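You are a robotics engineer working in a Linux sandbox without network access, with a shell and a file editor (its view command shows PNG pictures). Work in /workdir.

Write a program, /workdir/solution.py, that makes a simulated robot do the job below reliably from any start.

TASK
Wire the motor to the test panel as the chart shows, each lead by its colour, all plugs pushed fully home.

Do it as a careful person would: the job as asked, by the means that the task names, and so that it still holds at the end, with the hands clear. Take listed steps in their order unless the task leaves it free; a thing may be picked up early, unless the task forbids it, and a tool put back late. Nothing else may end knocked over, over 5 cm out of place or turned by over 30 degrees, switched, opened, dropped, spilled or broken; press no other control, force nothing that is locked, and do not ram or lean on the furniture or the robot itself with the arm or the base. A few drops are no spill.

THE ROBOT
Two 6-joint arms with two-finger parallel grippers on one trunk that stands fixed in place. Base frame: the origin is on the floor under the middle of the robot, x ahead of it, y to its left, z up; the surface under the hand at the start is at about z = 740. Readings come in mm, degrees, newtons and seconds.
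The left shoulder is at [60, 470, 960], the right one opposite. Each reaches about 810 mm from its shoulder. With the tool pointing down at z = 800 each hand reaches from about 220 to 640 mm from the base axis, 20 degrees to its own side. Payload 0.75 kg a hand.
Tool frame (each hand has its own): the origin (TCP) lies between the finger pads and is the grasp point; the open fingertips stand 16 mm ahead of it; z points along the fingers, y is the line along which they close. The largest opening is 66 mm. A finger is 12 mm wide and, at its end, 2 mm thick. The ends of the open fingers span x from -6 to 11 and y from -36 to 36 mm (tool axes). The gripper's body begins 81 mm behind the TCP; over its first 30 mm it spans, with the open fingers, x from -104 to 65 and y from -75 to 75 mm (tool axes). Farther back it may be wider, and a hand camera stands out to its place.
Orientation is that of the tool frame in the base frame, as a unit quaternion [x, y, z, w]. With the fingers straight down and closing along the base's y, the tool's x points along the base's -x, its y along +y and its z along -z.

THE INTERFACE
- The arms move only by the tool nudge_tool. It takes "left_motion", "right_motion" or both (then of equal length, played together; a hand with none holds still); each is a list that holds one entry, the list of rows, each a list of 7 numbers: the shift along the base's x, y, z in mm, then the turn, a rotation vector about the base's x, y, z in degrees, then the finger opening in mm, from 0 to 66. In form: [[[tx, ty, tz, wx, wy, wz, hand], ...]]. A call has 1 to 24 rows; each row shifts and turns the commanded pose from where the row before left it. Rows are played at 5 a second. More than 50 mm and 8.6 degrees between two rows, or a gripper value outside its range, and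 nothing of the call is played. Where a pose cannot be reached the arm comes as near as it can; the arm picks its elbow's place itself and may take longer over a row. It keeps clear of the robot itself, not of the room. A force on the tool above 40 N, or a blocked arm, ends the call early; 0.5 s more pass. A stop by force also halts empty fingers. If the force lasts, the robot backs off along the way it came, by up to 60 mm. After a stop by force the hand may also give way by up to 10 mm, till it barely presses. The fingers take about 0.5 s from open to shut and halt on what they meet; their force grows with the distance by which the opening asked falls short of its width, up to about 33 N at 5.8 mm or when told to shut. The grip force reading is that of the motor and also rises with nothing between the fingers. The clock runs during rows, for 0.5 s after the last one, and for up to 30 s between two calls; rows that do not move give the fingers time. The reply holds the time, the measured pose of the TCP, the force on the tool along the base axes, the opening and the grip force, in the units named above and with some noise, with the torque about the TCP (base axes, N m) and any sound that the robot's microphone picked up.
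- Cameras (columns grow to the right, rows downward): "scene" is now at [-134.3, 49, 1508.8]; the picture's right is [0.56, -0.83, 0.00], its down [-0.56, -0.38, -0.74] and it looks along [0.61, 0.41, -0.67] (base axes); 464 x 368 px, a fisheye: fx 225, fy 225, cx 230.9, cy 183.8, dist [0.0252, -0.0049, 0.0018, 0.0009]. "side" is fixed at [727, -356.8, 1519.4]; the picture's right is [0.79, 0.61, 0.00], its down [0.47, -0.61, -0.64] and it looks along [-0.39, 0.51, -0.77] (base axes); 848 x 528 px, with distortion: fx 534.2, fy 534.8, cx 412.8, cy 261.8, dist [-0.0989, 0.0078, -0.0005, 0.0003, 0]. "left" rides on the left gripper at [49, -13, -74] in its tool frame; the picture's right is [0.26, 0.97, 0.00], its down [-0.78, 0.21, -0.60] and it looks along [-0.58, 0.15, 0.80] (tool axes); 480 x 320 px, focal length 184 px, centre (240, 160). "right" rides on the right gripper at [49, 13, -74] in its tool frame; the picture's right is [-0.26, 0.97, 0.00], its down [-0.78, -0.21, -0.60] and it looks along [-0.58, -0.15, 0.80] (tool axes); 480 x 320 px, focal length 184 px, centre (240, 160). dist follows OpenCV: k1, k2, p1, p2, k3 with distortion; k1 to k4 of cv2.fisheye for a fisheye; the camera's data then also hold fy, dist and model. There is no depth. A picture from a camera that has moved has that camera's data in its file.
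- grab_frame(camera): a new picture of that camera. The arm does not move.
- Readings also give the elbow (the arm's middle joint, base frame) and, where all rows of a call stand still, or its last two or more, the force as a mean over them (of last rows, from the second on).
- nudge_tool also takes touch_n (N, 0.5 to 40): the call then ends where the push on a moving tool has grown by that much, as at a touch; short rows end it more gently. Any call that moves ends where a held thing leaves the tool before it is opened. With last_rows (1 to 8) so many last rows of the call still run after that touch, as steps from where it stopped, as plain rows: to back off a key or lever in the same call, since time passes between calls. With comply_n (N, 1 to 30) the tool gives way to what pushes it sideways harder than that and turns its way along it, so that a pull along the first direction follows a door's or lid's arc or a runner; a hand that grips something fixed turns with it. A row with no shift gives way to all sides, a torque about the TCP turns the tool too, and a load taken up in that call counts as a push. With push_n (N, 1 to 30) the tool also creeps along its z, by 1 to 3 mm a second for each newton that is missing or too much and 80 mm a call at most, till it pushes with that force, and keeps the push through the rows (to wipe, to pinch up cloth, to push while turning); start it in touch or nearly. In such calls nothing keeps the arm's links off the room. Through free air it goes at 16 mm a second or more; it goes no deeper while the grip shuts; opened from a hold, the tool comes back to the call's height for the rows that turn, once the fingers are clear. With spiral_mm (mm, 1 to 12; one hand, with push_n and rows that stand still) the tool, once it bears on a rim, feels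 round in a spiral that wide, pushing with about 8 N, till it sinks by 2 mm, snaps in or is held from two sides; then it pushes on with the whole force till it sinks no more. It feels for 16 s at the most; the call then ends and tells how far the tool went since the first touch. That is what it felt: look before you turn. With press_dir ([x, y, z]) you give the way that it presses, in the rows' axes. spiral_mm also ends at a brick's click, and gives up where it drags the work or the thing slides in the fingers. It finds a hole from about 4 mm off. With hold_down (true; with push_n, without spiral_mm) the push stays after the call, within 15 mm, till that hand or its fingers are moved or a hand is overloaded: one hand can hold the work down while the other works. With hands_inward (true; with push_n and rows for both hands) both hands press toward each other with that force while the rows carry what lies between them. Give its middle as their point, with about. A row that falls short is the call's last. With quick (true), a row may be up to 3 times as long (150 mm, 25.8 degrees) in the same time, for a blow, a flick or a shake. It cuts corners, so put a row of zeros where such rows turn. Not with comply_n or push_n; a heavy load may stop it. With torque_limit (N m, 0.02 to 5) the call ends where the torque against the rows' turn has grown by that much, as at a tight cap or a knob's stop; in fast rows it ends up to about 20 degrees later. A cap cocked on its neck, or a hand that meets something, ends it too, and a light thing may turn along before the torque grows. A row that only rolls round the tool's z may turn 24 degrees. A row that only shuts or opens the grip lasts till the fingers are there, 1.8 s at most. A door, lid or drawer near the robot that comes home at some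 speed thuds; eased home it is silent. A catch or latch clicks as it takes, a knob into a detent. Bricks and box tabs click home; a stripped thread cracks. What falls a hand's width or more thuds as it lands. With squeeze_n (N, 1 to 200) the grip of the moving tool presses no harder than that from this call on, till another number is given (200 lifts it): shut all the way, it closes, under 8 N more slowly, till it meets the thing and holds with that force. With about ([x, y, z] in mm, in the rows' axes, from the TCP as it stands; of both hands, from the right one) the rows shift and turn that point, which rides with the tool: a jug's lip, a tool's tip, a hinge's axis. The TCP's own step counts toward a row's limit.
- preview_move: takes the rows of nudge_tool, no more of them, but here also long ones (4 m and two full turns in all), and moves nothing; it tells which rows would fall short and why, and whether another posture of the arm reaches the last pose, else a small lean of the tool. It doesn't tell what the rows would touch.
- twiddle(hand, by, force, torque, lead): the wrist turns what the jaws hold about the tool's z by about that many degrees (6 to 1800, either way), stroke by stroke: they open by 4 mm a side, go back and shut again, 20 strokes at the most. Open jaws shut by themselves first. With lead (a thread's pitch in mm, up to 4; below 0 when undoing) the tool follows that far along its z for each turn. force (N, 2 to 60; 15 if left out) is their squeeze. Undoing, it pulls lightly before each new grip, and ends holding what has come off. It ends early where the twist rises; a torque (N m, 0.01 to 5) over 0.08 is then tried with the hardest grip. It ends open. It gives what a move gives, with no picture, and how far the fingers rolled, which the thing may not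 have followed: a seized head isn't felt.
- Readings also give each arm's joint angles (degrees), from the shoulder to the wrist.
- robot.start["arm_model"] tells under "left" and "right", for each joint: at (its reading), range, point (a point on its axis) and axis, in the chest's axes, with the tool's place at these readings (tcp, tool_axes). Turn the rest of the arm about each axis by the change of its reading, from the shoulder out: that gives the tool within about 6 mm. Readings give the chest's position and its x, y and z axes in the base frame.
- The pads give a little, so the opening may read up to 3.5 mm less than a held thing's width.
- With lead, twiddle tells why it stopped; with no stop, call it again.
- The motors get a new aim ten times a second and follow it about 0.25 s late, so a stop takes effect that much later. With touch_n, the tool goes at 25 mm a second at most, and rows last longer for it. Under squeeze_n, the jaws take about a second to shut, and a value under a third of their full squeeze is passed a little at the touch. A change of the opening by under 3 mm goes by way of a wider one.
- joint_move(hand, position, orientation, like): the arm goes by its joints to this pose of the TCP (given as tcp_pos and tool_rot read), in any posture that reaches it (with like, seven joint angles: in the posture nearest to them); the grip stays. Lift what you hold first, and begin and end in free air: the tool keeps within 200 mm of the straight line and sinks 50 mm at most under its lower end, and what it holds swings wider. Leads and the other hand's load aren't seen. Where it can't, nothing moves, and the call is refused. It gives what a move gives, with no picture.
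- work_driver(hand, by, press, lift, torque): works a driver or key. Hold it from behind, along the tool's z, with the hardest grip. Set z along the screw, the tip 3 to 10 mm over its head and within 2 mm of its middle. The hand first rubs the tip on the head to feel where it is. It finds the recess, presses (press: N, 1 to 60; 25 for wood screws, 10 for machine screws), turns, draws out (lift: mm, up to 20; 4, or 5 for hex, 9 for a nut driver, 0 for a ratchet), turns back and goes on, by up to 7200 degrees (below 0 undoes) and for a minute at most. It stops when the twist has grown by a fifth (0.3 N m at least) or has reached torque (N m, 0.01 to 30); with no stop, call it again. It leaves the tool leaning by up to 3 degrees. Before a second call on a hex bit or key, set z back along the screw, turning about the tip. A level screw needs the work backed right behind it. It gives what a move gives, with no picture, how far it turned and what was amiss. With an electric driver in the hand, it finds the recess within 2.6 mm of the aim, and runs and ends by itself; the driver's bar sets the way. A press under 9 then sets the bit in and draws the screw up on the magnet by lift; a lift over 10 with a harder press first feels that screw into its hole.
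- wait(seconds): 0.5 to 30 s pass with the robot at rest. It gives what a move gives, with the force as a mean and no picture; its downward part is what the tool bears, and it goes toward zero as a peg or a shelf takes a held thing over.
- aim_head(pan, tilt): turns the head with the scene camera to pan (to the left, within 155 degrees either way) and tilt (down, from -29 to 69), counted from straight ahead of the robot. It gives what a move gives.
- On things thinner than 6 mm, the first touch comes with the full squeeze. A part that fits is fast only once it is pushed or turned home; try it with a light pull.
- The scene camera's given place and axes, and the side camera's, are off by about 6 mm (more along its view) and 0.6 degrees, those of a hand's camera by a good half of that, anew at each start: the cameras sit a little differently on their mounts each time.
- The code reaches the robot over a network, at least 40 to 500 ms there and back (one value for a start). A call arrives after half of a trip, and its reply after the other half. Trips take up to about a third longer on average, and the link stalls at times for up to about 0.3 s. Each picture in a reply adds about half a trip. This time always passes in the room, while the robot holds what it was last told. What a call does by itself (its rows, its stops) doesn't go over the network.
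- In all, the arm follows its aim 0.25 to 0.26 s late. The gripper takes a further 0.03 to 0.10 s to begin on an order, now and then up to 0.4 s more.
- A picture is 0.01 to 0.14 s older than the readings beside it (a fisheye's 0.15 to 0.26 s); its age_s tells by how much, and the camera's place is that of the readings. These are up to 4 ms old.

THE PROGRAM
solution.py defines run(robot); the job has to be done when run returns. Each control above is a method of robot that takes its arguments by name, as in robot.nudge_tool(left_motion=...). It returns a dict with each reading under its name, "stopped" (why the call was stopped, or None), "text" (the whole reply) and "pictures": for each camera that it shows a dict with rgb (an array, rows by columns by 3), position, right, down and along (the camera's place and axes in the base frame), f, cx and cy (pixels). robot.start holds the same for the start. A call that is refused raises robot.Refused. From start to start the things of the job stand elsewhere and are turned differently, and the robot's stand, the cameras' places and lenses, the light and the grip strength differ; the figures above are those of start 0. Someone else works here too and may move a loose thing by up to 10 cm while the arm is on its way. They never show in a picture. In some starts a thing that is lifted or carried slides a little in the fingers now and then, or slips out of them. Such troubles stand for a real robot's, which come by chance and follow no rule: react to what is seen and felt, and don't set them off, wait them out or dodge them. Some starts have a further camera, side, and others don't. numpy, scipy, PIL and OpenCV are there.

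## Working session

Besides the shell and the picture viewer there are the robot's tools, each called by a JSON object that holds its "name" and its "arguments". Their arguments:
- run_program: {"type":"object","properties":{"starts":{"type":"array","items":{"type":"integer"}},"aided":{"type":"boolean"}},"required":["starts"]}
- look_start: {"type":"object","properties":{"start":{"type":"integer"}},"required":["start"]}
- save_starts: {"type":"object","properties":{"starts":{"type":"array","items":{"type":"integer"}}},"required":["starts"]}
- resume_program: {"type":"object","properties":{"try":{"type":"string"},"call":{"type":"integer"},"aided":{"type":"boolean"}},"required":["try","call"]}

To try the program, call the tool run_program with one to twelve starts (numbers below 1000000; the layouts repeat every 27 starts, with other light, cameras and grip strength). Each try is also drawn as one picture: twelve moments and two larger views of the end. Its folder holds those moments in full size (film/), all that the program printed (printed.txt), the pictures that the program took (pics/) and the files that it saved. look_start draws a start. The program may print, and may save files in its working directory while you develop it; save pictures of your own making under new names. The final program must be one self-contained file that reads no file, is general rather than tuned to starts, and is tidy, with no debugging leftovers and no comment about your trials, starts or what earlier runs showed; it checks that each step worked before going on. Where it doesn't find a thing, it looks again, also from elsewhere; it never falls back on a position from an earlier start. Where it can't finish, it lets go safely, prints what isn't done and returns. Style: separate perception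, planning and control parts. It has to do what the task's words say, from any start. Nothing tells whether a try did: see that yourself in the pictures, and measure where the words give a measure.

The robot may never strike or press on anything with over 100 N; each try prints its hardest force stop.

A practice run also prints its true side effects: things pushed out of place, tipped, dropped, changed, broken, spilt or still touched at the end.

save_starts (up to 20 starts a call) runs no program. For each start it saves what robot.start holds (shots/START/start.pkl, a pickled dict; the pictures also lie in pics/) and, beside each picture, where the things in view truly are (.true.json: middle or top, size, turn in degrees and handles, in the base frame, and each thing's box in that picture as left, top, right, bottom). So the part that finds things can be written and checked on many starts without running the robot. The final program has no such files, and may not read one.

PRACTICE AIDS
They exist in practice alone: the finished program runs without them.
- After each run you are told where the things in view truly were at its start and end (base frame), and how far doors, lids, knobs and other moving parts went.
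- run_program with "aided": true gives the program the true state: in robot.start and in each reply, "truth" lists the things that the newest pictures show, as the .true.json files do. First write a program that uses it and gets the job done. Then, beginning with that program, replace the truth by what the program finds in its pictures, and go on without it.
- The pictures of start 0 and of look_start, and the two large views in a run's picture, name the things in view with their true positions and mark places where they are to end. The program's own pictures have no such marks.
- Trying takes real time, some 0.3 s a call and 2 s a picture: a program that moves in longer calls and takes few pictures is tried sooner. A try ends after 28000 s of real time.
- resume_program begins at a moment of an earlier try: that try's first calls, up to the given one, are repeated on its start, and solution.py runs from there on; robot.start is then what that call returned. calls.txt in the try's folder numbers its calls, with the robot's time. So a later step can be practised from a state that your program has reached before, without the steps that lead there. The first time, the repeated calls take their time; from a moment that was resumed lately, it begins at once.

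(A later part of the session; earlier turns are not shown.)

```bash
cd /workdir && cat src/10_geometry.py src/20_view.py src/21_edges.py src/22_hand.py
```

```text
"""Wires a motor to its test panel with five coloured leads.

Each plug is taken at a slant, so that the hand's camera sees its pin, stood upright over its
socket, lined up by sight and pushed until it snaps home.  Lengths are in mm, angles in degrees.
"""
import itertools
from dataclasses import dataclass

import cv2
import numpy as np
from scipy.spatial.transform import Rotation

# ======================================================================================
# The job and its things
# ======================================================================================

CHART = {
    "red": ("SUPPLY LIVE", "AMMETER IN"),
    "yellow": ("AMMETER OUT", "LAMP IN"),
    "blue": ("LAMP OUT", "FIELD IN"),
    "green": ("FIELD OUT", "ROTOR IN"),
    "black": ("ROTOR OUT", "SUPPLY NEUTRAL"),
}
TABLE_Z = 740.0
DECK_HEIGHT = 43.0            # the faces that carry the sockets, over the table
DECK_Z = TABLE_Z + DECK_HEIGHT
DECK_FRONT = -24.7            # their front edge, from the row of sockets
RING_RADIUS, RING_HEIGHT = 6.6, 1.0
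PIN_LENGTH, PIN_RADIUS = 18.0, 2.0
BODY_END, BODY_RADIUS = 46.0, 6.0     # places on a plug are counted back from the pin's tip
BODY_MIDDLE, PLUG_LENGTH = 32.0, 56.0
PANEL_LABEL = (46, -45, 0), (103, 45, 0)


# ======================================================================================
# Geometry and kinematics
# ======================================================================================

UP = np.array([0.0, 0.0, 1.0])
SIDE = {"left": 1.0, "right": -1.0}
UPPER_ARM, FOREARM, HAND_LENGTH, ELBOW_OFFSET = 305.94, 300.0, 199.6, 11.31
JOINT_LOW = np.array([-175.0, -104.0, 2.0, -175.0, 6.0, -175.0])      # the wrist stays bent one way
JOINT_HIGH = np.array([175.0, 70.0, 178.0, 175.0, 126.0, 175.0])


def about_z(angle):
    c, s = np.cos(np.radians(angle)), np.sin(np.radians(angle))
    return np.array([[c, -s, 0], [s, c, 0], [0, 0, 1]])


def about_y(angle):
    c, s = np.cos(np.radians(angle)), np.sin(np.radians(angle))
    return np.array([[c, 0, s], [0, 1, 0], [-s, 0, c]])


def turn(vector):
    return Rotation.from_rotvec(vector, degrees=True).as_matrix()


def turn_between(start, end):
    """The rotation vector that takes one orientation to another."""
    return Rotation.from_matrix(end @ start.T).as_rotvec(degrees=True)


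def unit(vectors):
    return vectors / np.maximum(np.linalg.norm(vectors, axis=-1, keepdims=True), 1e-9)


def angle_between(a, b):
    return np.degrees(np.arccos(np.clip(np.sum(a * b, axis=-1), -1, 1)))


def swing(a, b):
    """The smallest rotation that takes direction a to direction b."""
    return turn(unit(np.cross(a, b)) * angle_between(a, b))


def heading_of(vector):
    return np.degrees(np.arctan2(vector[1], vector[0]))


def wrap(angle):
    return (angle + 180) % 360 - 180


def leaning(heading, lean):
    """The tool with its camera side towards heading, its fingers swung that way from straight down."""
    return about_z(heading) @ about_y(-lean) @ np.diag([1.0, -1.0, -1.0])


@dataclass
class Pose:
    at: np.ndarray
    axes: np.ndarray

    def to_world(self, points):
        return points @ self.axes.T + self.at

    def to_local(self, points):
        return (points - self.at) @ self.axes

    def carry(self, local):
        return Pose(self.to_world(local.at), self.axes @ local.axes)

    def inverse(self):
        return Pose(-self.at @ self.axes, self.axes.T)

    def step_to(self, other):
        """The shift and the rotation vector, in one array, that lead to another pose."""
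        return np.concatenate([other.at - self.at, turn_between(self.axes, other.axes)])

    def shifted(self, by):
        return Pose(self.at + by, self.axes)

    def turned(self, rotation, pivot):
        return Pose(pivot + rotation @ (self.at - pivot), rotation @ self.axes)


class Kinematics:
    """One arm: waist, shoulder, elbow, and a wrist whose three axes meet."""

    def __init__(self, hand):
        self.sense = -SIDE[hand]
        self.shoulder = np.array([60.0, 470.0 * SIDE[hand], 960.0])

    def pose(self, joints):
        waist = about_z(self.sense * joints[0])
        forearm = waist @ about_y(joints[1] + joints[2])
        tool = forearm @ about_z(self.sense * joints[3]) @ about_y(joints[4]) @ about_z(self.sense * joints[5])
        elbow = self.shoulder + waist @ about_y(joints[1] + ELBOW_OFFSET)[:, 2] * UPPER_ARM
        return Pose(elbow + forearm[:, 2] * FOREARM + tool[:, 2] * HAND_LENGTH, tool)

    def _reach(self, target, end):
        """Waist, shoulder and elbow that bring a point fixed to the forearm as near as can be to the target."""
        x, y, z = target - self.shoulder
        out, lower = np.sqrt(max(x * x + y * y - end[1] ** 2, 1.0)), np.hypot(end[0], end[2])
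        span = np.clip(np.hypot(out, z), abs(UPPER_ARM - lower) + 1, UPPER_ARM + lower - 0.5)
        rise = np.arccos((UPPER_ARM ** 2 + span ** 2 - lower ** 2) / (2 * UPPER_ARM * span))
        fall = np.arccos((lower ** 2 + span ** 2 - UPPER_ARM ** 2) / (2 * lower * span))
        waist = np.degrees(np.arctan2(y, x) - np.arctan2(end[1], out))
        shoulder = np.degrees(np.arctan2(out, z) - rise) - ELBOW_OFFSET
        elbow = np.degrees(rise + fall - np.arctan2(end[0], end[2])) + ELBOW_OFFSET
        return [self.sense * waist, shoulder, elbow]

    def joints(self, pose):
        arm = self._reach(pose.at - pose.axes[:, 2] * HAND_LENGTH, UP * FOREARM)
        rest = (about_z(self.sense * arm[0]) @ about_y(arm[1] + arm[2])).T @ pose.axes
        wrist = np.degrees([self.sense * np.arctan2(rest[1, 2], rest[0, 2]), np.arccos(np.clip(rest[2, 2], -1, 1)),
                            self.sense * np.arctan2(rest[2, 1], -rest[2, 0])])
        return np.concatenate([arm, wrist])

    def joints_with_wrist(self, position, wrist):
        hand = about_z(self.sense * wrist[0]) @ about_y(wrist[1])[:, 2]
        return np.concatenate([self._reach(position, UP * FOREARM + hand * HAND_LENGTH), wrist])

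    def forearm(self, pose):
        """Points along the middle of the forearm."""
        joints = self.joints(pose)
        way = about_z(self.sense * joints[0]) @ about_y(joints[1] + joints[2])[:, 2]
        return pose.at - pose.axes[:, 2] * HAND_LENGTH - np.outer([0, 100, 200], way)

    def with_offsets(self, pose, offsets):
        return self.pose(self.joints(pose) + offsets)

    def leeway(self, pose):
        """Degrees left to the nearest joint limit, a straight elbow counting as one; below 0 out of reach."""
        joints = self.joints(pose)
        return min((joints - JOINT_LOW).min(), (JOINT_HIGH - joints).min(), (joints[2] - 22) / 2)

    def path(self, start, goal, step=45.0):
        """Poses about a row apart: the TCP goes straight while the wrist's joints turn evenly."""
        first, last = self.joints(start)[3:], self.joints(goal)[3:]

        def poses(count):
            return [self.pose(self.joints_with_wrist(start.at + (goal.at - start.at) * part, first + (last - first) * part))
                    for part in np.arange(1, count) / count] + [goal]
        rough = poses(6)
        sharpest = max(np.linalg.norm(turn_between(a.axes, b.axes)) for a, b in zip([start] + rough, rough))
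        return poses(int(max(np.linalg.norm(goal.at - start.at) / step, np.abs(last - first).max() / 14, sharpest * 0.75)) + 1)


KINEMATICS = {hand: Kinematics(hand) for hand in SIDE}


@dataclass
class Unit:
    """The panel or the motor.  Its frame lies amid its sockets, x to the rear, y along the row."""
    name: str
    length: float
    depth: float
    sockets: dict             # name: y
    parts: list               # boxes that stand on or behind the deck: (lowest, highest corner)
    pose: Pose = None

    def socket(self, name):
        return self.pose.to_world(np.array([0.0, self.sockets[name], RING_HEIGHT]))

    @property
    def deck(self):
        return (DECK_FRONT, -self.length / 2, -DECK_HEIGHT), (DECK_FRONT + self.depth, self.length / 2, 0)


def make_panel():
    sockets = {"AMMETER OUT": 206.1, "AMMETER IN": 156.1, "SUPPLY LIVE": 25, "SUPPLY NEUTRAL": -25,
               "LAMP IN": -150.8, "LAMP OUT": -200.8}
    meter, lamp = ((37, 143, 0), (97, 216, 12)), ((50, -197, 0), (94, -153, 66))
    return Unit("panel", 491, 129.3, sockets, [meter, lamp])


def make_motor():
    sockets = {"ROTOR OUT": 69, "ROTOR IN": 25, "FIELD OUT": -25, "FIELD IN": -69}
    board, drum = ((-30, -96, -43), (118, 96, -31)), ((34, -90, -32), (112, 58, 46))
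    return Unit("motor", 190, 49.4, sockets, [board, drum])


# ======================================================================================
# Perception: pictures
# ======================================================================================

def soft_step(values, middle, width):
    return np.clip(0.5 + (values - middle) / width, 0, 1)


def sample(image, pixels):
    """Bilinear values of an image at an array of (column, row); not a number outside it."""
    flat = np.ascontiguousarray(pixels, np.float32).reshape(-1, 2)
    padded = np.zeros((-(-len(flat) // 1024) * 1024, 2), np.float32)
    padded[:len(flat)] = flat
    values = cv2.remap(image, padded.reshape(-1, 1024, 2), None, cv2.INTER_LINEAR,
                       borderMode=cv2.BORDER_CONSTANT, borderValue=(np.nan,) * 4)
    return values.reshape(-1, *image.shape[2:])[:len(flat)].reshape(pixels.shape[:-1] + image.shape[2:])


def fill_hull(mask, pixels):
    cv2.fillConvexPoly(mask, cv2.convexHull(np.clip(pixels * 4, -2e4, 2e4).astype(np.int32)), 1, shift=2)


class View:
    """A picture and the pose of its camera, whose axes are right, down and along."""

    def __init__(self, picture):
        self.rgb = np.asarray(picture["rgb"], np.float32)
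        self.grey = self.rgb.mean(axis=2)
        self.camera = Pose(np.array(picture["position"], float),
                           np.array([picture["right"], picture["down"], picture["along"]], float).T)
        self.focal = float(picture["f"])
        self.centre = np.array([picture["cx"], picture["cy"]], float) - 0.5
        self.fisheye = picture["dist"] if picture.get("model") == "fisheye" else None

    def project(self, points, camera=None):
        local = (camera or self.camera).to_local(points)
        plane = local[..., :2] / np.maximum(local[..., 2:], 1e-3)
        if self.fisheye is not None:
            radius = np.maximum(np.linalg.norm(plane, axis=-1, keepdims=True), 1e-9)
            angle = np.arctan(radius)
            plane = plane / radius * angle * np.polyval([*self.fisheye[::-1], 1], angle ** 2)
        return plane * self.focal + self.centre

    def rays(self, pixels):
        plane = (np.asarray(pixels, float) - self.centre) / self.focal
        return unit(np.concatenate([plane, np.ones_like(plane[..., :1])], axis=-1)) @ self.camera.axes.T

    def on_level(self, pixels, height):
        rays = self.rays(pixels)
        return self.camera.at + rays * (height - self.camera.at[2]) / np.minimum(rays[..., 2:], -1e-3)


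def grid(xs, ys, zs):
    return np.array(list(itertools.product(xs, ys, zs)), float)


@dataclass
class Edges:
    """Points on the outlines of a model, with the way each outline runs and the side that is the brighter."""
    points: np.ndarray
    along: np.ndarray
    bright: np.ndarray

    def __add__(self, other):
        return Edges(*(np.concatenate(pair) for pair in zip(vars(self).values(), vars(other).values())))

    def __getitem__(self, chosen):
        return Edges(self.points[chosen], self.along[chosen], self.bright[chosen])

    def placed(self, pose):
        return Edges(pose.to_world(self.points), self.along @ pose.axes.T, self.bright @ pose.axes.T)


def straight_edge(start, end, bright, spacing):
    start, end = np.array(start, float), np.array(end, float)
    count = max(2, round(np.linalg.norm(end - start) / spacing))
    points = start + (end - start) * ((np.arange(count) + 0.5) / count)[:, None]
    return Edges(points, np.tile(unit(end - start), (count, 1)), np.tile(np.array(bright, float), (count, 1)))


def round_edge(centre, radius, count):
    out = np.array([about_z(angle)[:, 0] for angle in np.arange(count) * 360 / count])
    return Edges(centre + out * radius, np.cross(UP, out), out)


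def find_edges(image, pixels, normals, reach):
    """Where along each normal, within reach, the image brightens most steeply: (offset, steepness)."""
    steps = np.arange(-reach - 1.5, reach + 1.51, 0.5)
    profile = sample(image, pixels[:, None] + normals[:, None] * steps[:, None])
    rise = np.nan_to_num(profile[:, 4:] - profile[:, :-4])
    peaks = (rise[:, 1:-1] >= rise[:, :-2]) & (rise[:, 1:-1] > rise[:, 2:])
    best = (peaks * rise[:, 1:-1] * (1 - 0.4 * (steps[3:-3] / reach) ** 2)).argmax(axis=1)
    rows = np.arange(len(best))
    before, top, after = (rise[rows, best + k] for k in range(3))
    offsets = steps[3:-3][best] + np.clip(0.25 * (after - before) / (2 * top - before - after + 1e-6), -0.25, 0.25)
    return offsets, top * peaks[rows, best] / (np.nan_to_num(profile[rows, best + 5]) + 20)


def align_camera(view, image, edges, prior, spread, reaches, start=None):
    """Moves a camera until the model's edges fall on those of the image.

    spread is the covariance of the prior's shift and turn.  Gives the camera, how well each edge point
    agrees, from 0 to 1, and the covariance that is left.
    """
    camera, stiffness = start or prior, np.linalg.inv(spread)
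    for reach in reaches:
        pixels = view.project(edges.points, camera)
        normals = unit(view.project(edges.points + 0.1 * edges.along, camera) - pixels)[:, ::-1] * [1, -1]
        towards = view.project(edges.points + 0.1 * edges.bright, camera) - pixels
        normals *= np.sign(np.sum(normals * towards, axis=1, keepdims=True))
        offsets, steepness = find_edges(image, pixels, normals, reach)
        local = camera.to_local(edges.points)
        depth = np.maximum(local[:, 2:], 1.0)
        slope = np.hstack([normals, -np.sum(normals * local[:, :2], axis=1, keepdims=True) / depth])
        slope = slope * view.focal / depth @ camera.axes.T
        jacobian = np.hstack([-slope, np.radians(np.cross(slope, edges.points - camera.at))])
        strayed = prior.step_to(camera)
        change, clear = np.zeros(6), soft_step(steepness, 0.08, 0.08)
        for tolerance in (reach, reach / 2, reach / 3):
            agreement = clear / (1 + ((offsets - jacobian @ change) / tolerance) ** 2) ** 2
            weighted = jacobian.T * agreement / (0.4 * reach) ** 2
            change = np.linalg.solve(weighted @ jacobian + stiffness, weighted @ offsets - stiffness @ strayed)
        camera = Pose(camera.at + change[:3], turn(change[3:]) @ camera.axes)
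    return camera, agreement, np.linalg.inv(weighted @ jacobian + stiffness)


# ======================================================================================
# Perception: the hand's own fingers
# ======================================================================================

# A finger in tool axes, y counted outward from its pad.
FINGER_BACK = (8.4, 2.05, 16.0), (16.65, 20.0, -25.0)
FINGER_EDGE = (-1.3, 0.0, 16.0), (-25.3, 6.7, -50.0)
FINGER_BLADE = [(8.4, 0, 16), (8.4, 2, 16), (-1.3, 0, 16), (19.7, 26.6, -40), (19.7, 5, -40), (-26, 6.7, -52)]
FINGER_ROOT = [(x, y, z) for x, z in ((16, -32), (23, -39), (27.5, -46), (27, -52), (20, -70), (-26, -52), (-24, -70))
               for y in (5.5, 27)]
MOUNT_SPREAD = np.diag(np.square([3.5, 3.5, 3.5, 0.3, 0.3, 0.3]))


def on_finger(points, side, width):
    return (np.array(points, float) + [0, width / 2, 0]) * [1, side, 1]


def nominal_mount(hand):
    """The hand's camera in tool axes."""
    along = unit(np.array([-0.5763, 0.1524 * SIDE[hand], 0.8029]))
    right = unit(np.cross(along, UP))
    return Pose(np.array([48.5, -12.9 * SIDE[hand], -74.05]), np.array([right, np.cross(along, right), along]).T)


def fit_mount(hand, views):
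    """Where the camera truly sits on the hand, from the outline of the fingers in views of one opening."""
    image, width = np.mean([view.grey for view in views], axis=0), np.mean([view.width for view in views])
    outlines = [straight_edge(*on_finger(line, side, width), bright, 3.0)[1:last]
                for side in (1, -1)
                for line, bright, last in ((FINGER_BACK, (1, side, 1), 11), (FINGER_EDGE, (0, -side, 0), 22))]
    edges, nominal = sum(outlines[1:], outlines[0]), nominal_mount(hand)
    fits = [align_camera(views[0], image, edges, nominal, MOUNT_SPREAD, (12, 8, 4, 2, 1.5, 1.5), nominal.shifted(by))
            for by in grid([-4, 0, 4], [-3, 0, 3], [-3, 3])]
    return max(fits, key=lambda fit: fit[1].sum())[0]


class HandView(View):
    """A view from a hand, whose camera is put where the tool's pose and the mount say."""

    def __init__(self, picture, hand, reading, width, mount):
        super().__init__(picture)
        self.hand, self.width, self.maps = hand, width, {}
        self.tool = self.reading = reading
        self.remount(mount)

    def remount(self, mount):
        self.mount, self.camera = mount, self.tool.carry(mount)
        self.fingers = np.zeros(self.grey.shape, np.uint8)
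        for part, side in itertools.product((FINGER_BLADE, FINGER_ROOT), (1, -1)):
            fill_hull(self.fingers, self.project(on_finger(part, side, self.width), mount))
        self.fingers = cv2.dilate(self.fingers, np.ones((3, 3), np.uint8)) > 0

    def masked(self, image):
        image = image.astype(np.float32)
        image[self.fingers] = np.nan
        return image

    def cover(self, points):
        """The pixels that a convex body covers, even where it reaches behind the camera."""
        between = np.concatenate([np.linspace(a, b, 25) for a, b in itertools.combinations(points, 2)])
        between, mask = between[self.camera.to_local(between)[:, 2] > 10], np.zeros(self.grey.shape, np.uint8)
        if len(between):
            fill_hull(mask, self.project(between))
        return mask > 0
```

```bash
cd /workdir && cat src/24_units.py src/26_plugs.py src/28_bench.py
```

```text
# ======================================================================================
# Perception: the panel and the motor
# ======================================================================================

def search_unit(view, thing):
    """Finds a unit in a wide view by its pale deck, dark front and coloured part: (score, pose)."""
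    red, green, blue = np.log(view.rgb + 8).transpose(2, 0, 1)
    level = np.log(view.grey + 8)
    if thing.name == "panel":
        tint, mark = soft_step((red + green) / 2 - blue, 0.7, 0.5), grid([58, 82], [-30, 0, 30], [0])
    else:
        tint, mark = soft_step(red - green, 0.5, 0.4), grid([52, 70], [-15, 0, 15], [40])
    half = thing.length / 2
    front, rear, high, low = (grid([DECK_FRONT + x], np.linspace(8 - half, half - 8, 12), [z])
                              for x, z in ((9, 0), (thing.depth - 12, 0), (0, -10), (0, -24)))
    inner, outer = (grid([-12, 12], [step - half, half - step], [0]) for step in (7, -7))

    def score(places, yaw):
        def read(points, image=level):
            return np.nan_to_num(sample(image, view.project(places[:, None] + points @ about_z(yaw).T)))

        def contrast(pale, dark, least):
            return soft_step(read(pale) - read(dark), least, 2 * least).mean(axis=1)
        return (contrast(front, high, 0.7) + contrast(rear, high, 0.7) + contrast(front, low, 0.7)
                + contrast(inner, outer, 0.2) + 2 * read(mark, tint).mean(axis=1)) / 6

    def best(places, yaws):
        scores = np.array([score(places, yaw) for yaw in yaws])
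        i, j = np.unravel_index(scores.argmax(), scores.shape)
        return scores[i, j], places[j], yaws[i]

    places = grid(np.arange(300, 800, 8), np.arange(-600, 600, 8), [DECK_Z])
    near_tint = cv2.dilate(tint, np.ones((15, 15), np.uint8))
    places = places[sample(near_tint, view.project(places + mark.mean(axis=0))) > 0.5]
    if not len(places):
        return 0.0, None
    _, place, yaw = best(places, np.arange(-42, 43, 3 if thing.name == "panel" else 6))
    found, place, yaw = best(place + grid(np.arange(-8, 9, 2), np.arange(-10, 11, 2), [0]), yaw + np.arange(-5, 5.1, 0.5))
    return found, Pose(place, about_z(yaw))


def unit_edges(thing, eye, free):
    """The outlines of a unit that can show from an eye point: the deck's, and the rings of the free sockets."""
    (front, right, floor), (rear, left, _) = thing.deck
    edges = (straight_edge((front, left, 0), (front, right, 0), (1, 0, 0), 5)
             + straight_edge((rear, left, 0), (rear, right, 0), (-1, 0, 0), 12)
             + straight_edge((front, left, 0), (rear, left, 0), (0, -1, 0), 6)
             + straight_edge((front, right, 0), (rear, right, 0), (0, 1, 0), 6))
    if thing.name == "panel" and thing.pose.to_local(eye)[0] < front - 25:
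        edges += straight_edge((front, left, floor), (front, right, floor), (-1, 0, 0), 12)
    rings = [round_edge(np.array([0.0, y, RING_HEIGHT]), RING_RADIUS, 20) for name, y in thing.sockets.items() if name in free]
    return sum(rings, edges).placed(thing.pose), len(edges.points)


def ring_candidates(view, thing):
    """Places on the deck's level, near the row of sockets, that look like a dark ring on a pale face."""
    xs, ys = np.arange(-45.0, 46), np.arange(-thing.length / 2 - 25, thing.length / 2 + 26)
    places = thing.pose.to_world(grid(xs, ys, [RING_HEIGHT])).reshape(len(xs), len(ys), 3)
    flat = sample(view.masked(np.log(view.rgb[..., 0] + 20)), view.project(places))
    radius = np.hypot(*np.mgrid[-11:12, -11:12])
    dark, pale = (radius > 3.5) & (radius < 5.8), (radius > 7.5) & (radius < 10.5)
    seen = cv2.filter2D(np.isfinite(flat).astype(np.float32), -1, dark / dark.sum()) > 0.99
    flat = np.nan_to_num(flat, nan=5.0)
    inside, outside = (cv2.filter2D(flat, -1, part / part.sum()) for part in (dark, pale))
    uneven = cv2.filter2D(flat ** 2, -1, dark / dark.sum()) - inside ** 2
    score = seen * (outside - inside) / (np.sqrt(np.maximum(uneven, 0)) + 0.15)
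    rows, columns = np.nonzero((score >= cv2.dilate(score, np.ones((13, 13)))) & (score > 0.7))
    return places[rows, columns][np.argsort(-score[rows, columns])[:6]]


@dataclass
class UnitFit:
    camera: Pose              # where the camera truly is, if the unit stands where it is thought to
    spread: np.ndarray
    rings: dict               # socket: how much of its ring shows, from 0 to 1
    support: float            # the number of edge points that agree
    in_view: int              # and of those that might

    @property
    def good(self):
        return self.support > max(36, 0.4 * self.in_view) and max(self.rings.values(), default=1) > 0.5


def fit_unit(view, thing, free, spread):
    """Lines the model of a unit up with a hand's view of it; None where too little of it is in view."""
    edges, straight = unit_edges(thing, view.camera.at, free)
    image, names = view.masked(view.rgb[..., 0]), [name for name in thing.sockets if name in free]
    in_view = np.isfinite(sample(image, view.project(edges.points))).sum()
    if in_view < 36:
        return None
    starts = [np.zeros(3)]
    for place, name in itertools.product(ring_candidates(view, thing), names):
        by = thing.socket(name) - place
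        if by @ np.linalg.solve(spread[:3, :3], by) < 36 and min(np.linalg.norm(by - old) for old in starts) > 2:
            starts.append(by)

    def merit(fit):
        strayed = view.camera.step_to(fit[0])
        return fit[1].sum() + fit[1][straight:].sum() - strayed @ np.linalg.solve(spread, strayed) / 2

    schedules = (12, 8, 5, 3, 2, 1.5, 1.5), (5, 5, 5, 3, 3, 2, 1.5, 1.5), (2.5, 2, 2, 1.5, 1.5)
    camera, agreement, left = max((align_camera(view, image, edges, view.camera, spread, reaches, view.camera.shifted(by))
                                   for by in starts for reaches in schedules), key=merit)
    rings = dict(zip(names, agreement[straight:].reshape(-1, 20).mean(axis=1)))
    return UnitFit(camera, left, rings, agreement.sum(), in_view)


class Calibration:
    """A Kalman filter over where the units stand and how far each joint's reading is off."""

    SLOTS = {"panel": slice(0, 3), "motor": slice(3, 6), "left": slice(6, 12), "right": slice(12, 18)}
    OFFSET_SPREAD = np.array([1.0, 0.6, 0.7, 2.5, 1.5, 3.0])
    PLAY = np.array([0.2, 0.2, 0.25, 0.55, 0.4, 0.55])

    def __init__(self):
        self.offsets = {hand: np.zeros(6) for hand in SIDE}
        self.covariance = np.diag(np.concatenate([np.ones(6), self.OFFSET_SPREAD, self.OFFSET_SPREAD]) ** 2)

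    def doubt(self, thing, shift, twist):
        slot = self.SLOTS[thing.name]
        self.covariance[slot, slot] += np.diag(np.square([shift, shift, twist]))

    def place(self, view):
        """Puts a view's hand and camera where they are now believed to have been."""
        view.tool = KINEMATICS[view.hand].with_offsets(view.reading, self.offsets[view.hand])
        view.camera = view.tool.carry(view.mount)

    def observe(self, view, thing, free):
        """Fits a unit in a view; a good fit improves the filter and places the view exactly."""
        self.place(view)
        kinematics = KINEMATICS[view.hand]
        by_joint = np.array([view.camera.step_to(kinematics.with_offsets(view.tool, nudge).carry(view.mount)) * 10
                             for nudge in np.eye(6) / 10]).T
        effect = np.zeros((6, 18))
        effect[:, self.SLOTS[view.hand]] = by_joint
        effect[:, self.SLOTS[thing.name]] = -np.array(
            [*np.eye(6)[:2], [*np.radians(np.cross(UP, view.camera.at - thing.pose.at)), *UP]]).T
        spread = (effect @ self.covariance @ effect.T + by_joint * self.PLAY ** 2 @ by_joint.T
                  + np.diag(np.square([0.5, 0.5, 0.5, 0.1, 0.1, 0.1])))
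        fit = fit_unit(view, thing, free, spread)
        if fit and fit.good:
            gain = self.covariance @ effect.T @ np.linalg.inv(spread)
            change = gain @ view.camera.step_to(fit.camera)
            self.covariance -= gain @ (spread - fit.spread) @ gain.T
            self.offsets[view.hand] += change[self.SLOTS[view.hand]]
            relative = thing.pose.inverse().carry(fit.camera)
            x, y, yaw = change[self.SLOTS[thing.name]]
            thing.pose = Pose(thing.pose.at + [x, y, 0], about_z(yaw) @ thing.pose.axes)
            view.camera = thing.pose.carry(relative)
            view.tool = view.camera.carry(view.mount.inverse())
        return fit


# ======================================================================================
# Perception: the plugs
# ======================================================================================

@dataclass
class Plug:
    tip: np.ndarray
    axis: np.ndarray          # the way the pin points
    score: float = 0.0
    crowding: float = 0.0

    def at(self, back):
        return self.tip - np.multiply.outer(back, self.axis)

    @property
    def middle(self):
        return self.at(BODY_MIDDLE)

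    def placed(self, pose):
        return Plug(pose.to_world(self.tip), pose.axes @ self.axis, self.score)


def probes(*rows):
    """Points on a plug's outline as (back from the tip, sideways, bulge of the body's round front)."""
    points = np.array([(back, side * out) for backs, outs in rows for back in backs for out in outs
                       for side in ((1, -1) if out else (1,))], float)
    bulge = np.sqrt(np.maximum(BODY_RADIUS ** 2 - points[:, 1] ** 2, 0)) * (np.abs(points[:, 0] - PIN_LENGTH) < 5)
    return np.column_stack([points, bulge])


ON_BODY = probes(((19.3, 22, 27, 33, 39, 44), (0, 4.7)), ((49, 54, 59), (0,)))
OFF_BODY = probes(((20, 28, 36, 44), (7.4,)), ((24, 40), (9.5,)), ((16.6, 13.5), (4.5,)), ((51, 56), (5.5,)))
ON_PIN = probes(((1.5, 4, 8, 12), (0,)), ((4, 10), (1.1,)))
OFF_PIN = probes(((3, 9), (3.4,)), ((-1.2, -3, -6), (0,)))
PROBES = [ON_BODY, OFF_BODY, ON_PIN, OFF_PIN]


def mat_colour(views, panel):
    """The logarithm of the colour that the mat in front of the panel has for a camera."""
    points = panel.pose.to_world(grid(np.arange(-220, -60, 12), np.arange(-440, 240, 12), [-DECK_HEIGHT]))
    seen = np.concatenate([sample(view.masked(view.rgb), view.project(points)) for view in views])
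    return np.nanmedian(np.log(seen + 8), axis=0)


def colour_maps(view, mat):
    """For each lead's colour, and for brass, how much each pixel looks like it, from 0 to 1."""
    red, green, blue = (np.log(cv2.GaussianBlur(view.rgb, (0, 0), 0.6) + 8) - mat).transpose(2, 0, 1)
    warm, cool = red - green, blue - green
    maps = {
        "red": soft_step(warm + 0.3 * cool, 0.55, 0.5),
        "yellow": soft_step(-cool, 0.55, 0.45) * soft_step(warm, 0.0, 0.2) * soft_step(-warm, -0.7, 0.2),
        "blue": soft_step(0.8 * cool - 0.6 * warm, 0.42, 0.35) * soft_step(cool, 0.2, 0.2),
        "green": soft_step(-0.9 * warm - 0.45 * cool, 0.4, 0.4) * soft_step(-cool, 0.05, 0.15),
        "brass": soft_step(np.minimum(2 * warm, -cool), 0.27, 0.3) * soft_step(-warm, -0.8, 0.3),
    }
    darkness = -np.maximum(np.maximum(red, green), blue)
    maps["black"] = (soft_step(darkness / 0.55 + np.minimum(warm + cool, 0.25) / 0.16, 1.7, 1.4)
                     * soft_step(-np.hypot(warm - 0.1, cool - 0.08), -0.33, 0.15))
    return {name: view.masked(image) for name, image in maps.items()}


def plug_scores(view, colour, tips, axes, pin_share=0.35):
    """How well plugs so placed match a view, 1 at best, and the share of each that is in view."""
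    sight = unit(tips - axes * BODY_MIDDLE - view.camera.at)
    sideways, facing = unit(np.cross(axes, sight)), np.abs(np.sum(axes * sight, axis=1, keepdims=True))
    back, out, bulge = np.concatenate(PROBES).T
    back = back - bulge * facing / np.sqrt(1.01 - facing ** 2)
    pixels = view.project(tips[:, None] - axes[:, None] * back[..., None] + sideways[:, None] * out[:, None])
    groups = np.split(pixels, np.cumsum([len(group) for group in PROBES])[:-1], axis=1)
    values = [sample(view.maps[name], group) for name, group in zip((colour, colour, "brass", "brass"), groups)]
    on_body, off_body, on_pin, off_pin = (np.nan_to_num(value, nan=0.2).mean(axis=1) for value in values)
    seen = (1 - pin_share) * np.isfinite(values[0]).mean(axis=1) + pin_share * np.isfinite(values[2]).mean(axis=1)
    return (1 - pin_share) * (on_body - off_body) + pin_share * (on_pin - off_pin), seen


def joint_scores(views, colour, tips, axes):
    """The match over several views, where the nearer count more and what is hidden counts little."""
    total = weight = shown = 0.0
    for view in views:
        score, seen = plug_scores(view, colour, tips, axes)
        nearness = 1 / np.linalg.norm(tips.mean(axis=0) - view.camera.at)
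        total, weight, shown = total + nearness * score, weight + nearness * seen, np.maximum(shown, seen)
    return total / (weight + 1e-9) * (0.5 + 0.5 * shown) * np.minimum(2 * shown, 1)


def optimise(score, spread, rounds=7, count=160):
    """The cross-entropy method, from zero: the parameters that score best, and their score."""
    random, mean, covariance = np.random.default_rng(0), np.zeros(len(spread)), np.diag(np.square(spread))
    for _ in range(rounds):
        trials = random.multivariate_normal(mean, covariance, count)
        elite = trials[np.argsort(-score(trials))[:count // 8]]
        covariance = 0.85 * (elite - mean).T @ (elite - mean) / len(elite) + 0.15 * covariance
        mean = elite.mean(axis=0)
    return mean, score(mean[None])[0]


def refine_plug(views, colour, plug, bench):
    """The best pose near a rough one; a plug is taken to lie flat unless the views clearly say otherwise."""
    side = unit(np.cross(plug.axis + [1e-3, 0, 0], UP))
    frame = np.array([side, np.cross(side, plug.axis)])

    def free(trials):
        axes = unit(plug.axis + trials[:, 3:] @ frame)
        return plug.middle + trials[:, :3] + axes * BODY_MIDDLE, axes

    def flat(trials):
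        axes = unit(np.cross(UP, side) + trials[:, 2:] * side)
        return rest + trials * [1, 1, 0] + axes * BODY_MIDDLE, axes

    def best(model, spread):
        def score(trials):
            tips, axes = model(trials)
            return joint_scores(views, colour, tips, axes) - bench.implausibility(tips, axes)
        found, value = optimise(score, spread, rounds=3 + len(spread))
        return Plug(*(part[0] for part in model(found[None])), value)

    eye, level = views[-1].camera.at, bench.ground(plug.middle) + BODY_RADIUS
    rest = eye + (plug.middle - eye) * (level - eye[2]) / min(plug.middle[2] - eye[2], -1.0)
    lying, raised = best(flat, [3, 3, 0.15]), best(free, [3, 3, 6, 0.15, 0.25])
    return raised if raised.score > lying.score + 0.04 else lying


def thick_spots(view, colour, bench):
    """The pixels where a colour is about as thick as a plug's body, not as thin as its lead."""
    mask = (np.nan_to_num(view.maps[colour]) > 0.45).astype(np.uint8)
    thickness = cv2.GaussianBlur(cv2.distanceTransform(mask, cv2.DIST_L2, 5), (0, 0), 1.0)
    rows, columns = np.nonzero((thickness >= cv2.dilate(thickness, np.ones((9, 9)))) & (thickness > 1.4))
    pixels = np.column_stack([columns, rows])
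    places = view.on_level(pixels, TABLE_Z + BODY_RADIUS)
    ratio = thickness[rows, columns] * view.camera.to_local(places)[:, 2] / view.focal / BODY_RADIUS
    return pixels[(ratio > 0.52) & (ratio < 2.5) & (bench.within(places) | bench.within(view.on_level(pixels, DECK_Z + 30)))]


DIRECTIONS = np.array([(about_z(heading) @ about_y(dip))[:, 0] for dip, step in ((0, 12), (-25, 18), (25, 15), (50, 20), (75, 45))
                       for heading in range(0, 360, step)])


def find_plugs(views, colour, bench):
    """The loose plugs of a colour in views of one moment, the surest first."""
    rough = []
    for view in views:
        for pixel in thick_spots(view, colour, bench)[:60]:
            middles = np.array([view.on_level(pixel, TABLE_Z + rise) for rise in (6, 16, 27, 38, 49, 62, 76, 92)])
            axes = np.tile(DIRECTIONS, (len(middles), 1))
            tips = middles.repeat(len(DIRECTIONS), axis=0) + axes * BODY_MIDDLE
            if plug_scores(view, colour, tips[::5], axes[::5])[0].max() > 0.25:
                scores = joint_scores(views, colour, tips, axes) - bench.implausibility(tips, axes)
                rough += [Plug(tips[best], axes[best], scores[best]) for best in {scores.argmax(), scores[:30].argmax()}]
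    rough.sort(key=lambda plug: -plug.score)
    found = []
    for plug in sorted((refine_plug(views, colour, plug, bench) for plug in rough[:10] if plug.score > 0.2),
                       key=lambda plug: -plug.score):
        if plug.score > (0.52 if colour == "black" else 0.44) and all(np.linalg.norm(plug.middle - other.middle) > 11 for other in found):
            plug.crowding = crowding(views, colour, plug)
            found.append(plug)
    return found


def fit_hold(view, colour, hold, doubt):
    """A held plug in tool axes, from a view and from how it was thought to sit; doubt scales the search."""
    across = np.cross(hold.axis, [0.0, 1.0, 0.0])
    spread = np.array([3.0 * doubt, 1.0 * doubt, 0.3, 0.04 * doubt, 0.015])

    def model(trials):
        axes = unit(hold.axis + trials[:, 3:4] * across + trials[:, 4:] * [0, 1, 0] - [0, hold.axis[1], 0])
        middles = hold.middle * [1, 0, 1] + trials[:, :3] @ np.array([hold.axis, across, [0, 1, 0]])
        return middles + axes * BODY_MIDDLE, axes

    def match(trials):
        tips, axes = model(trials)
        score, seen = plug_scores(view, colour, view.tool.to_world(tips), axes @ view.tool.axes.T, pin_share=0.55)
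        return score / (0.3 + 0.7 * seen)

    found, _ = optimise(lambda trials: match(trials) - 0.012 * np.log1p((trials / spread) ** 2).sum(axis=1), 1.5 * spread, 9)
    return Plug(*(part[0] for part in model(found[None])), match(found[None])[0])


def crowding(views, colour, plug):
    """How much of the room that the fingers need round a plug is taken by leads, from 0 to 1."""
    side = unit(np.cross(plug.axis + [1e-3, 0, 0], UP))
    along = plug.at(np.arange(22.0, 50, 4))
    beside = np.concatenate([along + side * out - UP * 3 for out in (-13, -10, 10, 13)])
    shares = [max(np.nan_to_num(sample(view.maps[name], view.project(points))).mean()
                  for name in CHART for points in ((beside,) if name == colour else (beside, along)))
              for view in views]
    return float(np.mean(shares))


# ======================================================================================
# Perception: what is known of the bench
# ======================================================================================

def box_distance(points, box):
    """How far points lie outside a box; below 0 inside it."""
    outside = np.maximum(np.array(box[0]) - points, points - np.array(box[1]))
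    return np.linalg.norm(np.maximum(outside, 0), axis=-1) + np.minimum(outside.max(axis=-1), 0)


def corners(box):
    return grid(*zip(*box))


class Bench:
    """The two units, the plugs that sit in them, and where the loose plugs were last seen."""

    def __init__(self):
        self.panel, self.motor = make_panel(), make_motor()
        self.units = [self.panel, self.motor]
        self.seated = {}                                  # socket: colour
        self.loose = {colour: [] for colour in CHART}
        self.cells = grid(np.arange(190, 700, 4), np.arange(-560, 620, 4), [TABLE_Z + 3])
        self.covered = np.zeros(len(self.cells))          # how much of a lead each cell of the table last showed

    def unit_of(self, name):
        return self.panel if name in self.panel.sockets else self.motor

    def socket(self, name):
        return self.unit_of(name).socket(name)

    def home(self, name):
        """A plug pushed fully into a socket."""
        return Plug(self.socket(name) - UP * PIN_LENGTH, -UP)

    @property
    def free_sockets(self):
        return [name for thing in self.units for name in thing.sockets if name not in self.seated]

    def within(self, points):
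        """Whether points are over the part of the bench where a lead can be."""
        local = self.panel.pose.to_local(points)
        return (points[..., 0] > 150) & (local[..., 0] < 135) & (np.abs(local[..., 1] + 110) < 520)

    def ground(self, points):
        """The height of the table or deck under points."""
        height = np.full(points.shape[:-1], TABLE_Z)
        for thing in self.units:
            height[box_distance(thing.pose.to_local(points) * [1, 1, 0], thing.deck) <= 0] = DECK_Z
        return height

    def implausibility(self, tips, axes):
        """A cost for plugs that sink into the bench, and a small one for those that touch nothing."""
        backs, radii = np.array([0, PIN_LENGTH, BODY_END]), np.array([PIN_RADIUS, BODY_RADIUS, BODY_RADIUS])
        points = tips[:, None] - axes[:, None] * backs[:, None]
        gap = (points[..., 2] - self.ground(points) - radii * np.sqrt(1.001 - axes[:, 2:] ** 2)).min(axis=1)
        return 0.03 * np.maximum(-gap - 2, 0) + 0.004 * np.clip(gap - 3, 0, 10)

    def read_colours(self, view, mat):
        """Gives a view its colour maps, blanked where a known thing has a lead's colour."""
        view.maps = colour_maps(view, mat)
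        known = [(self.panel.pose.to_world(corners(PANEL_LABEL)), ("yellow", "brass")),
                 (self.motor.pose.to_world(corners(self.motor.parts[1])), ("red", "brass", "black")),
                 (self.panel.pose.to_world(corners(self.panel.parts[0])), ("black",))]
        known += [(round_edge(self.socket(name), 7.5, 8).points, ("black",)) for name in self.free_sockets]
        known += [(self.socket(name) + corners(((-6, -6, 0), (6, 6, 36))), (colour,)) for name, colour in self.seated.items()]
        for thing in self.units:
            box, eye = corners(thing.deck), thing.pose.to_local(view.camera.at)
            for axis, end in itertools.product((0, 1), (0, 1)):
                if (eye[axis] > thing.deck[end][axis]) == end:
                    known.append((thing.pose.to_world(box[box[:, axis] == thing.deck[end][axis]]), ("black",)))
        for points, names in known:
            covered = view.cover(points)
            for name in names:
                view.maps[name][covered] = np.nan

    def note_leads(self, view):
        leads = np.fmax.reduce([view.maps[colour] for colour in CHART])
        seen = sample(leads, view.project(self.cells))
        steep = unit(self.cells - view.camera.at)[:, 2] < -0.7
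        self.covered = np.where(np.isfinite(seen) & steep, seen, self.covered)

    def clutter(self, point, radius):
        """The share of the table round a point that leads were last seen to cover."""
        near = np.abs(self.cells[:, :2] - point[:2]).max(axis=1) < radius
        return self.covered[near].mean() if near.any() else 1.0
```

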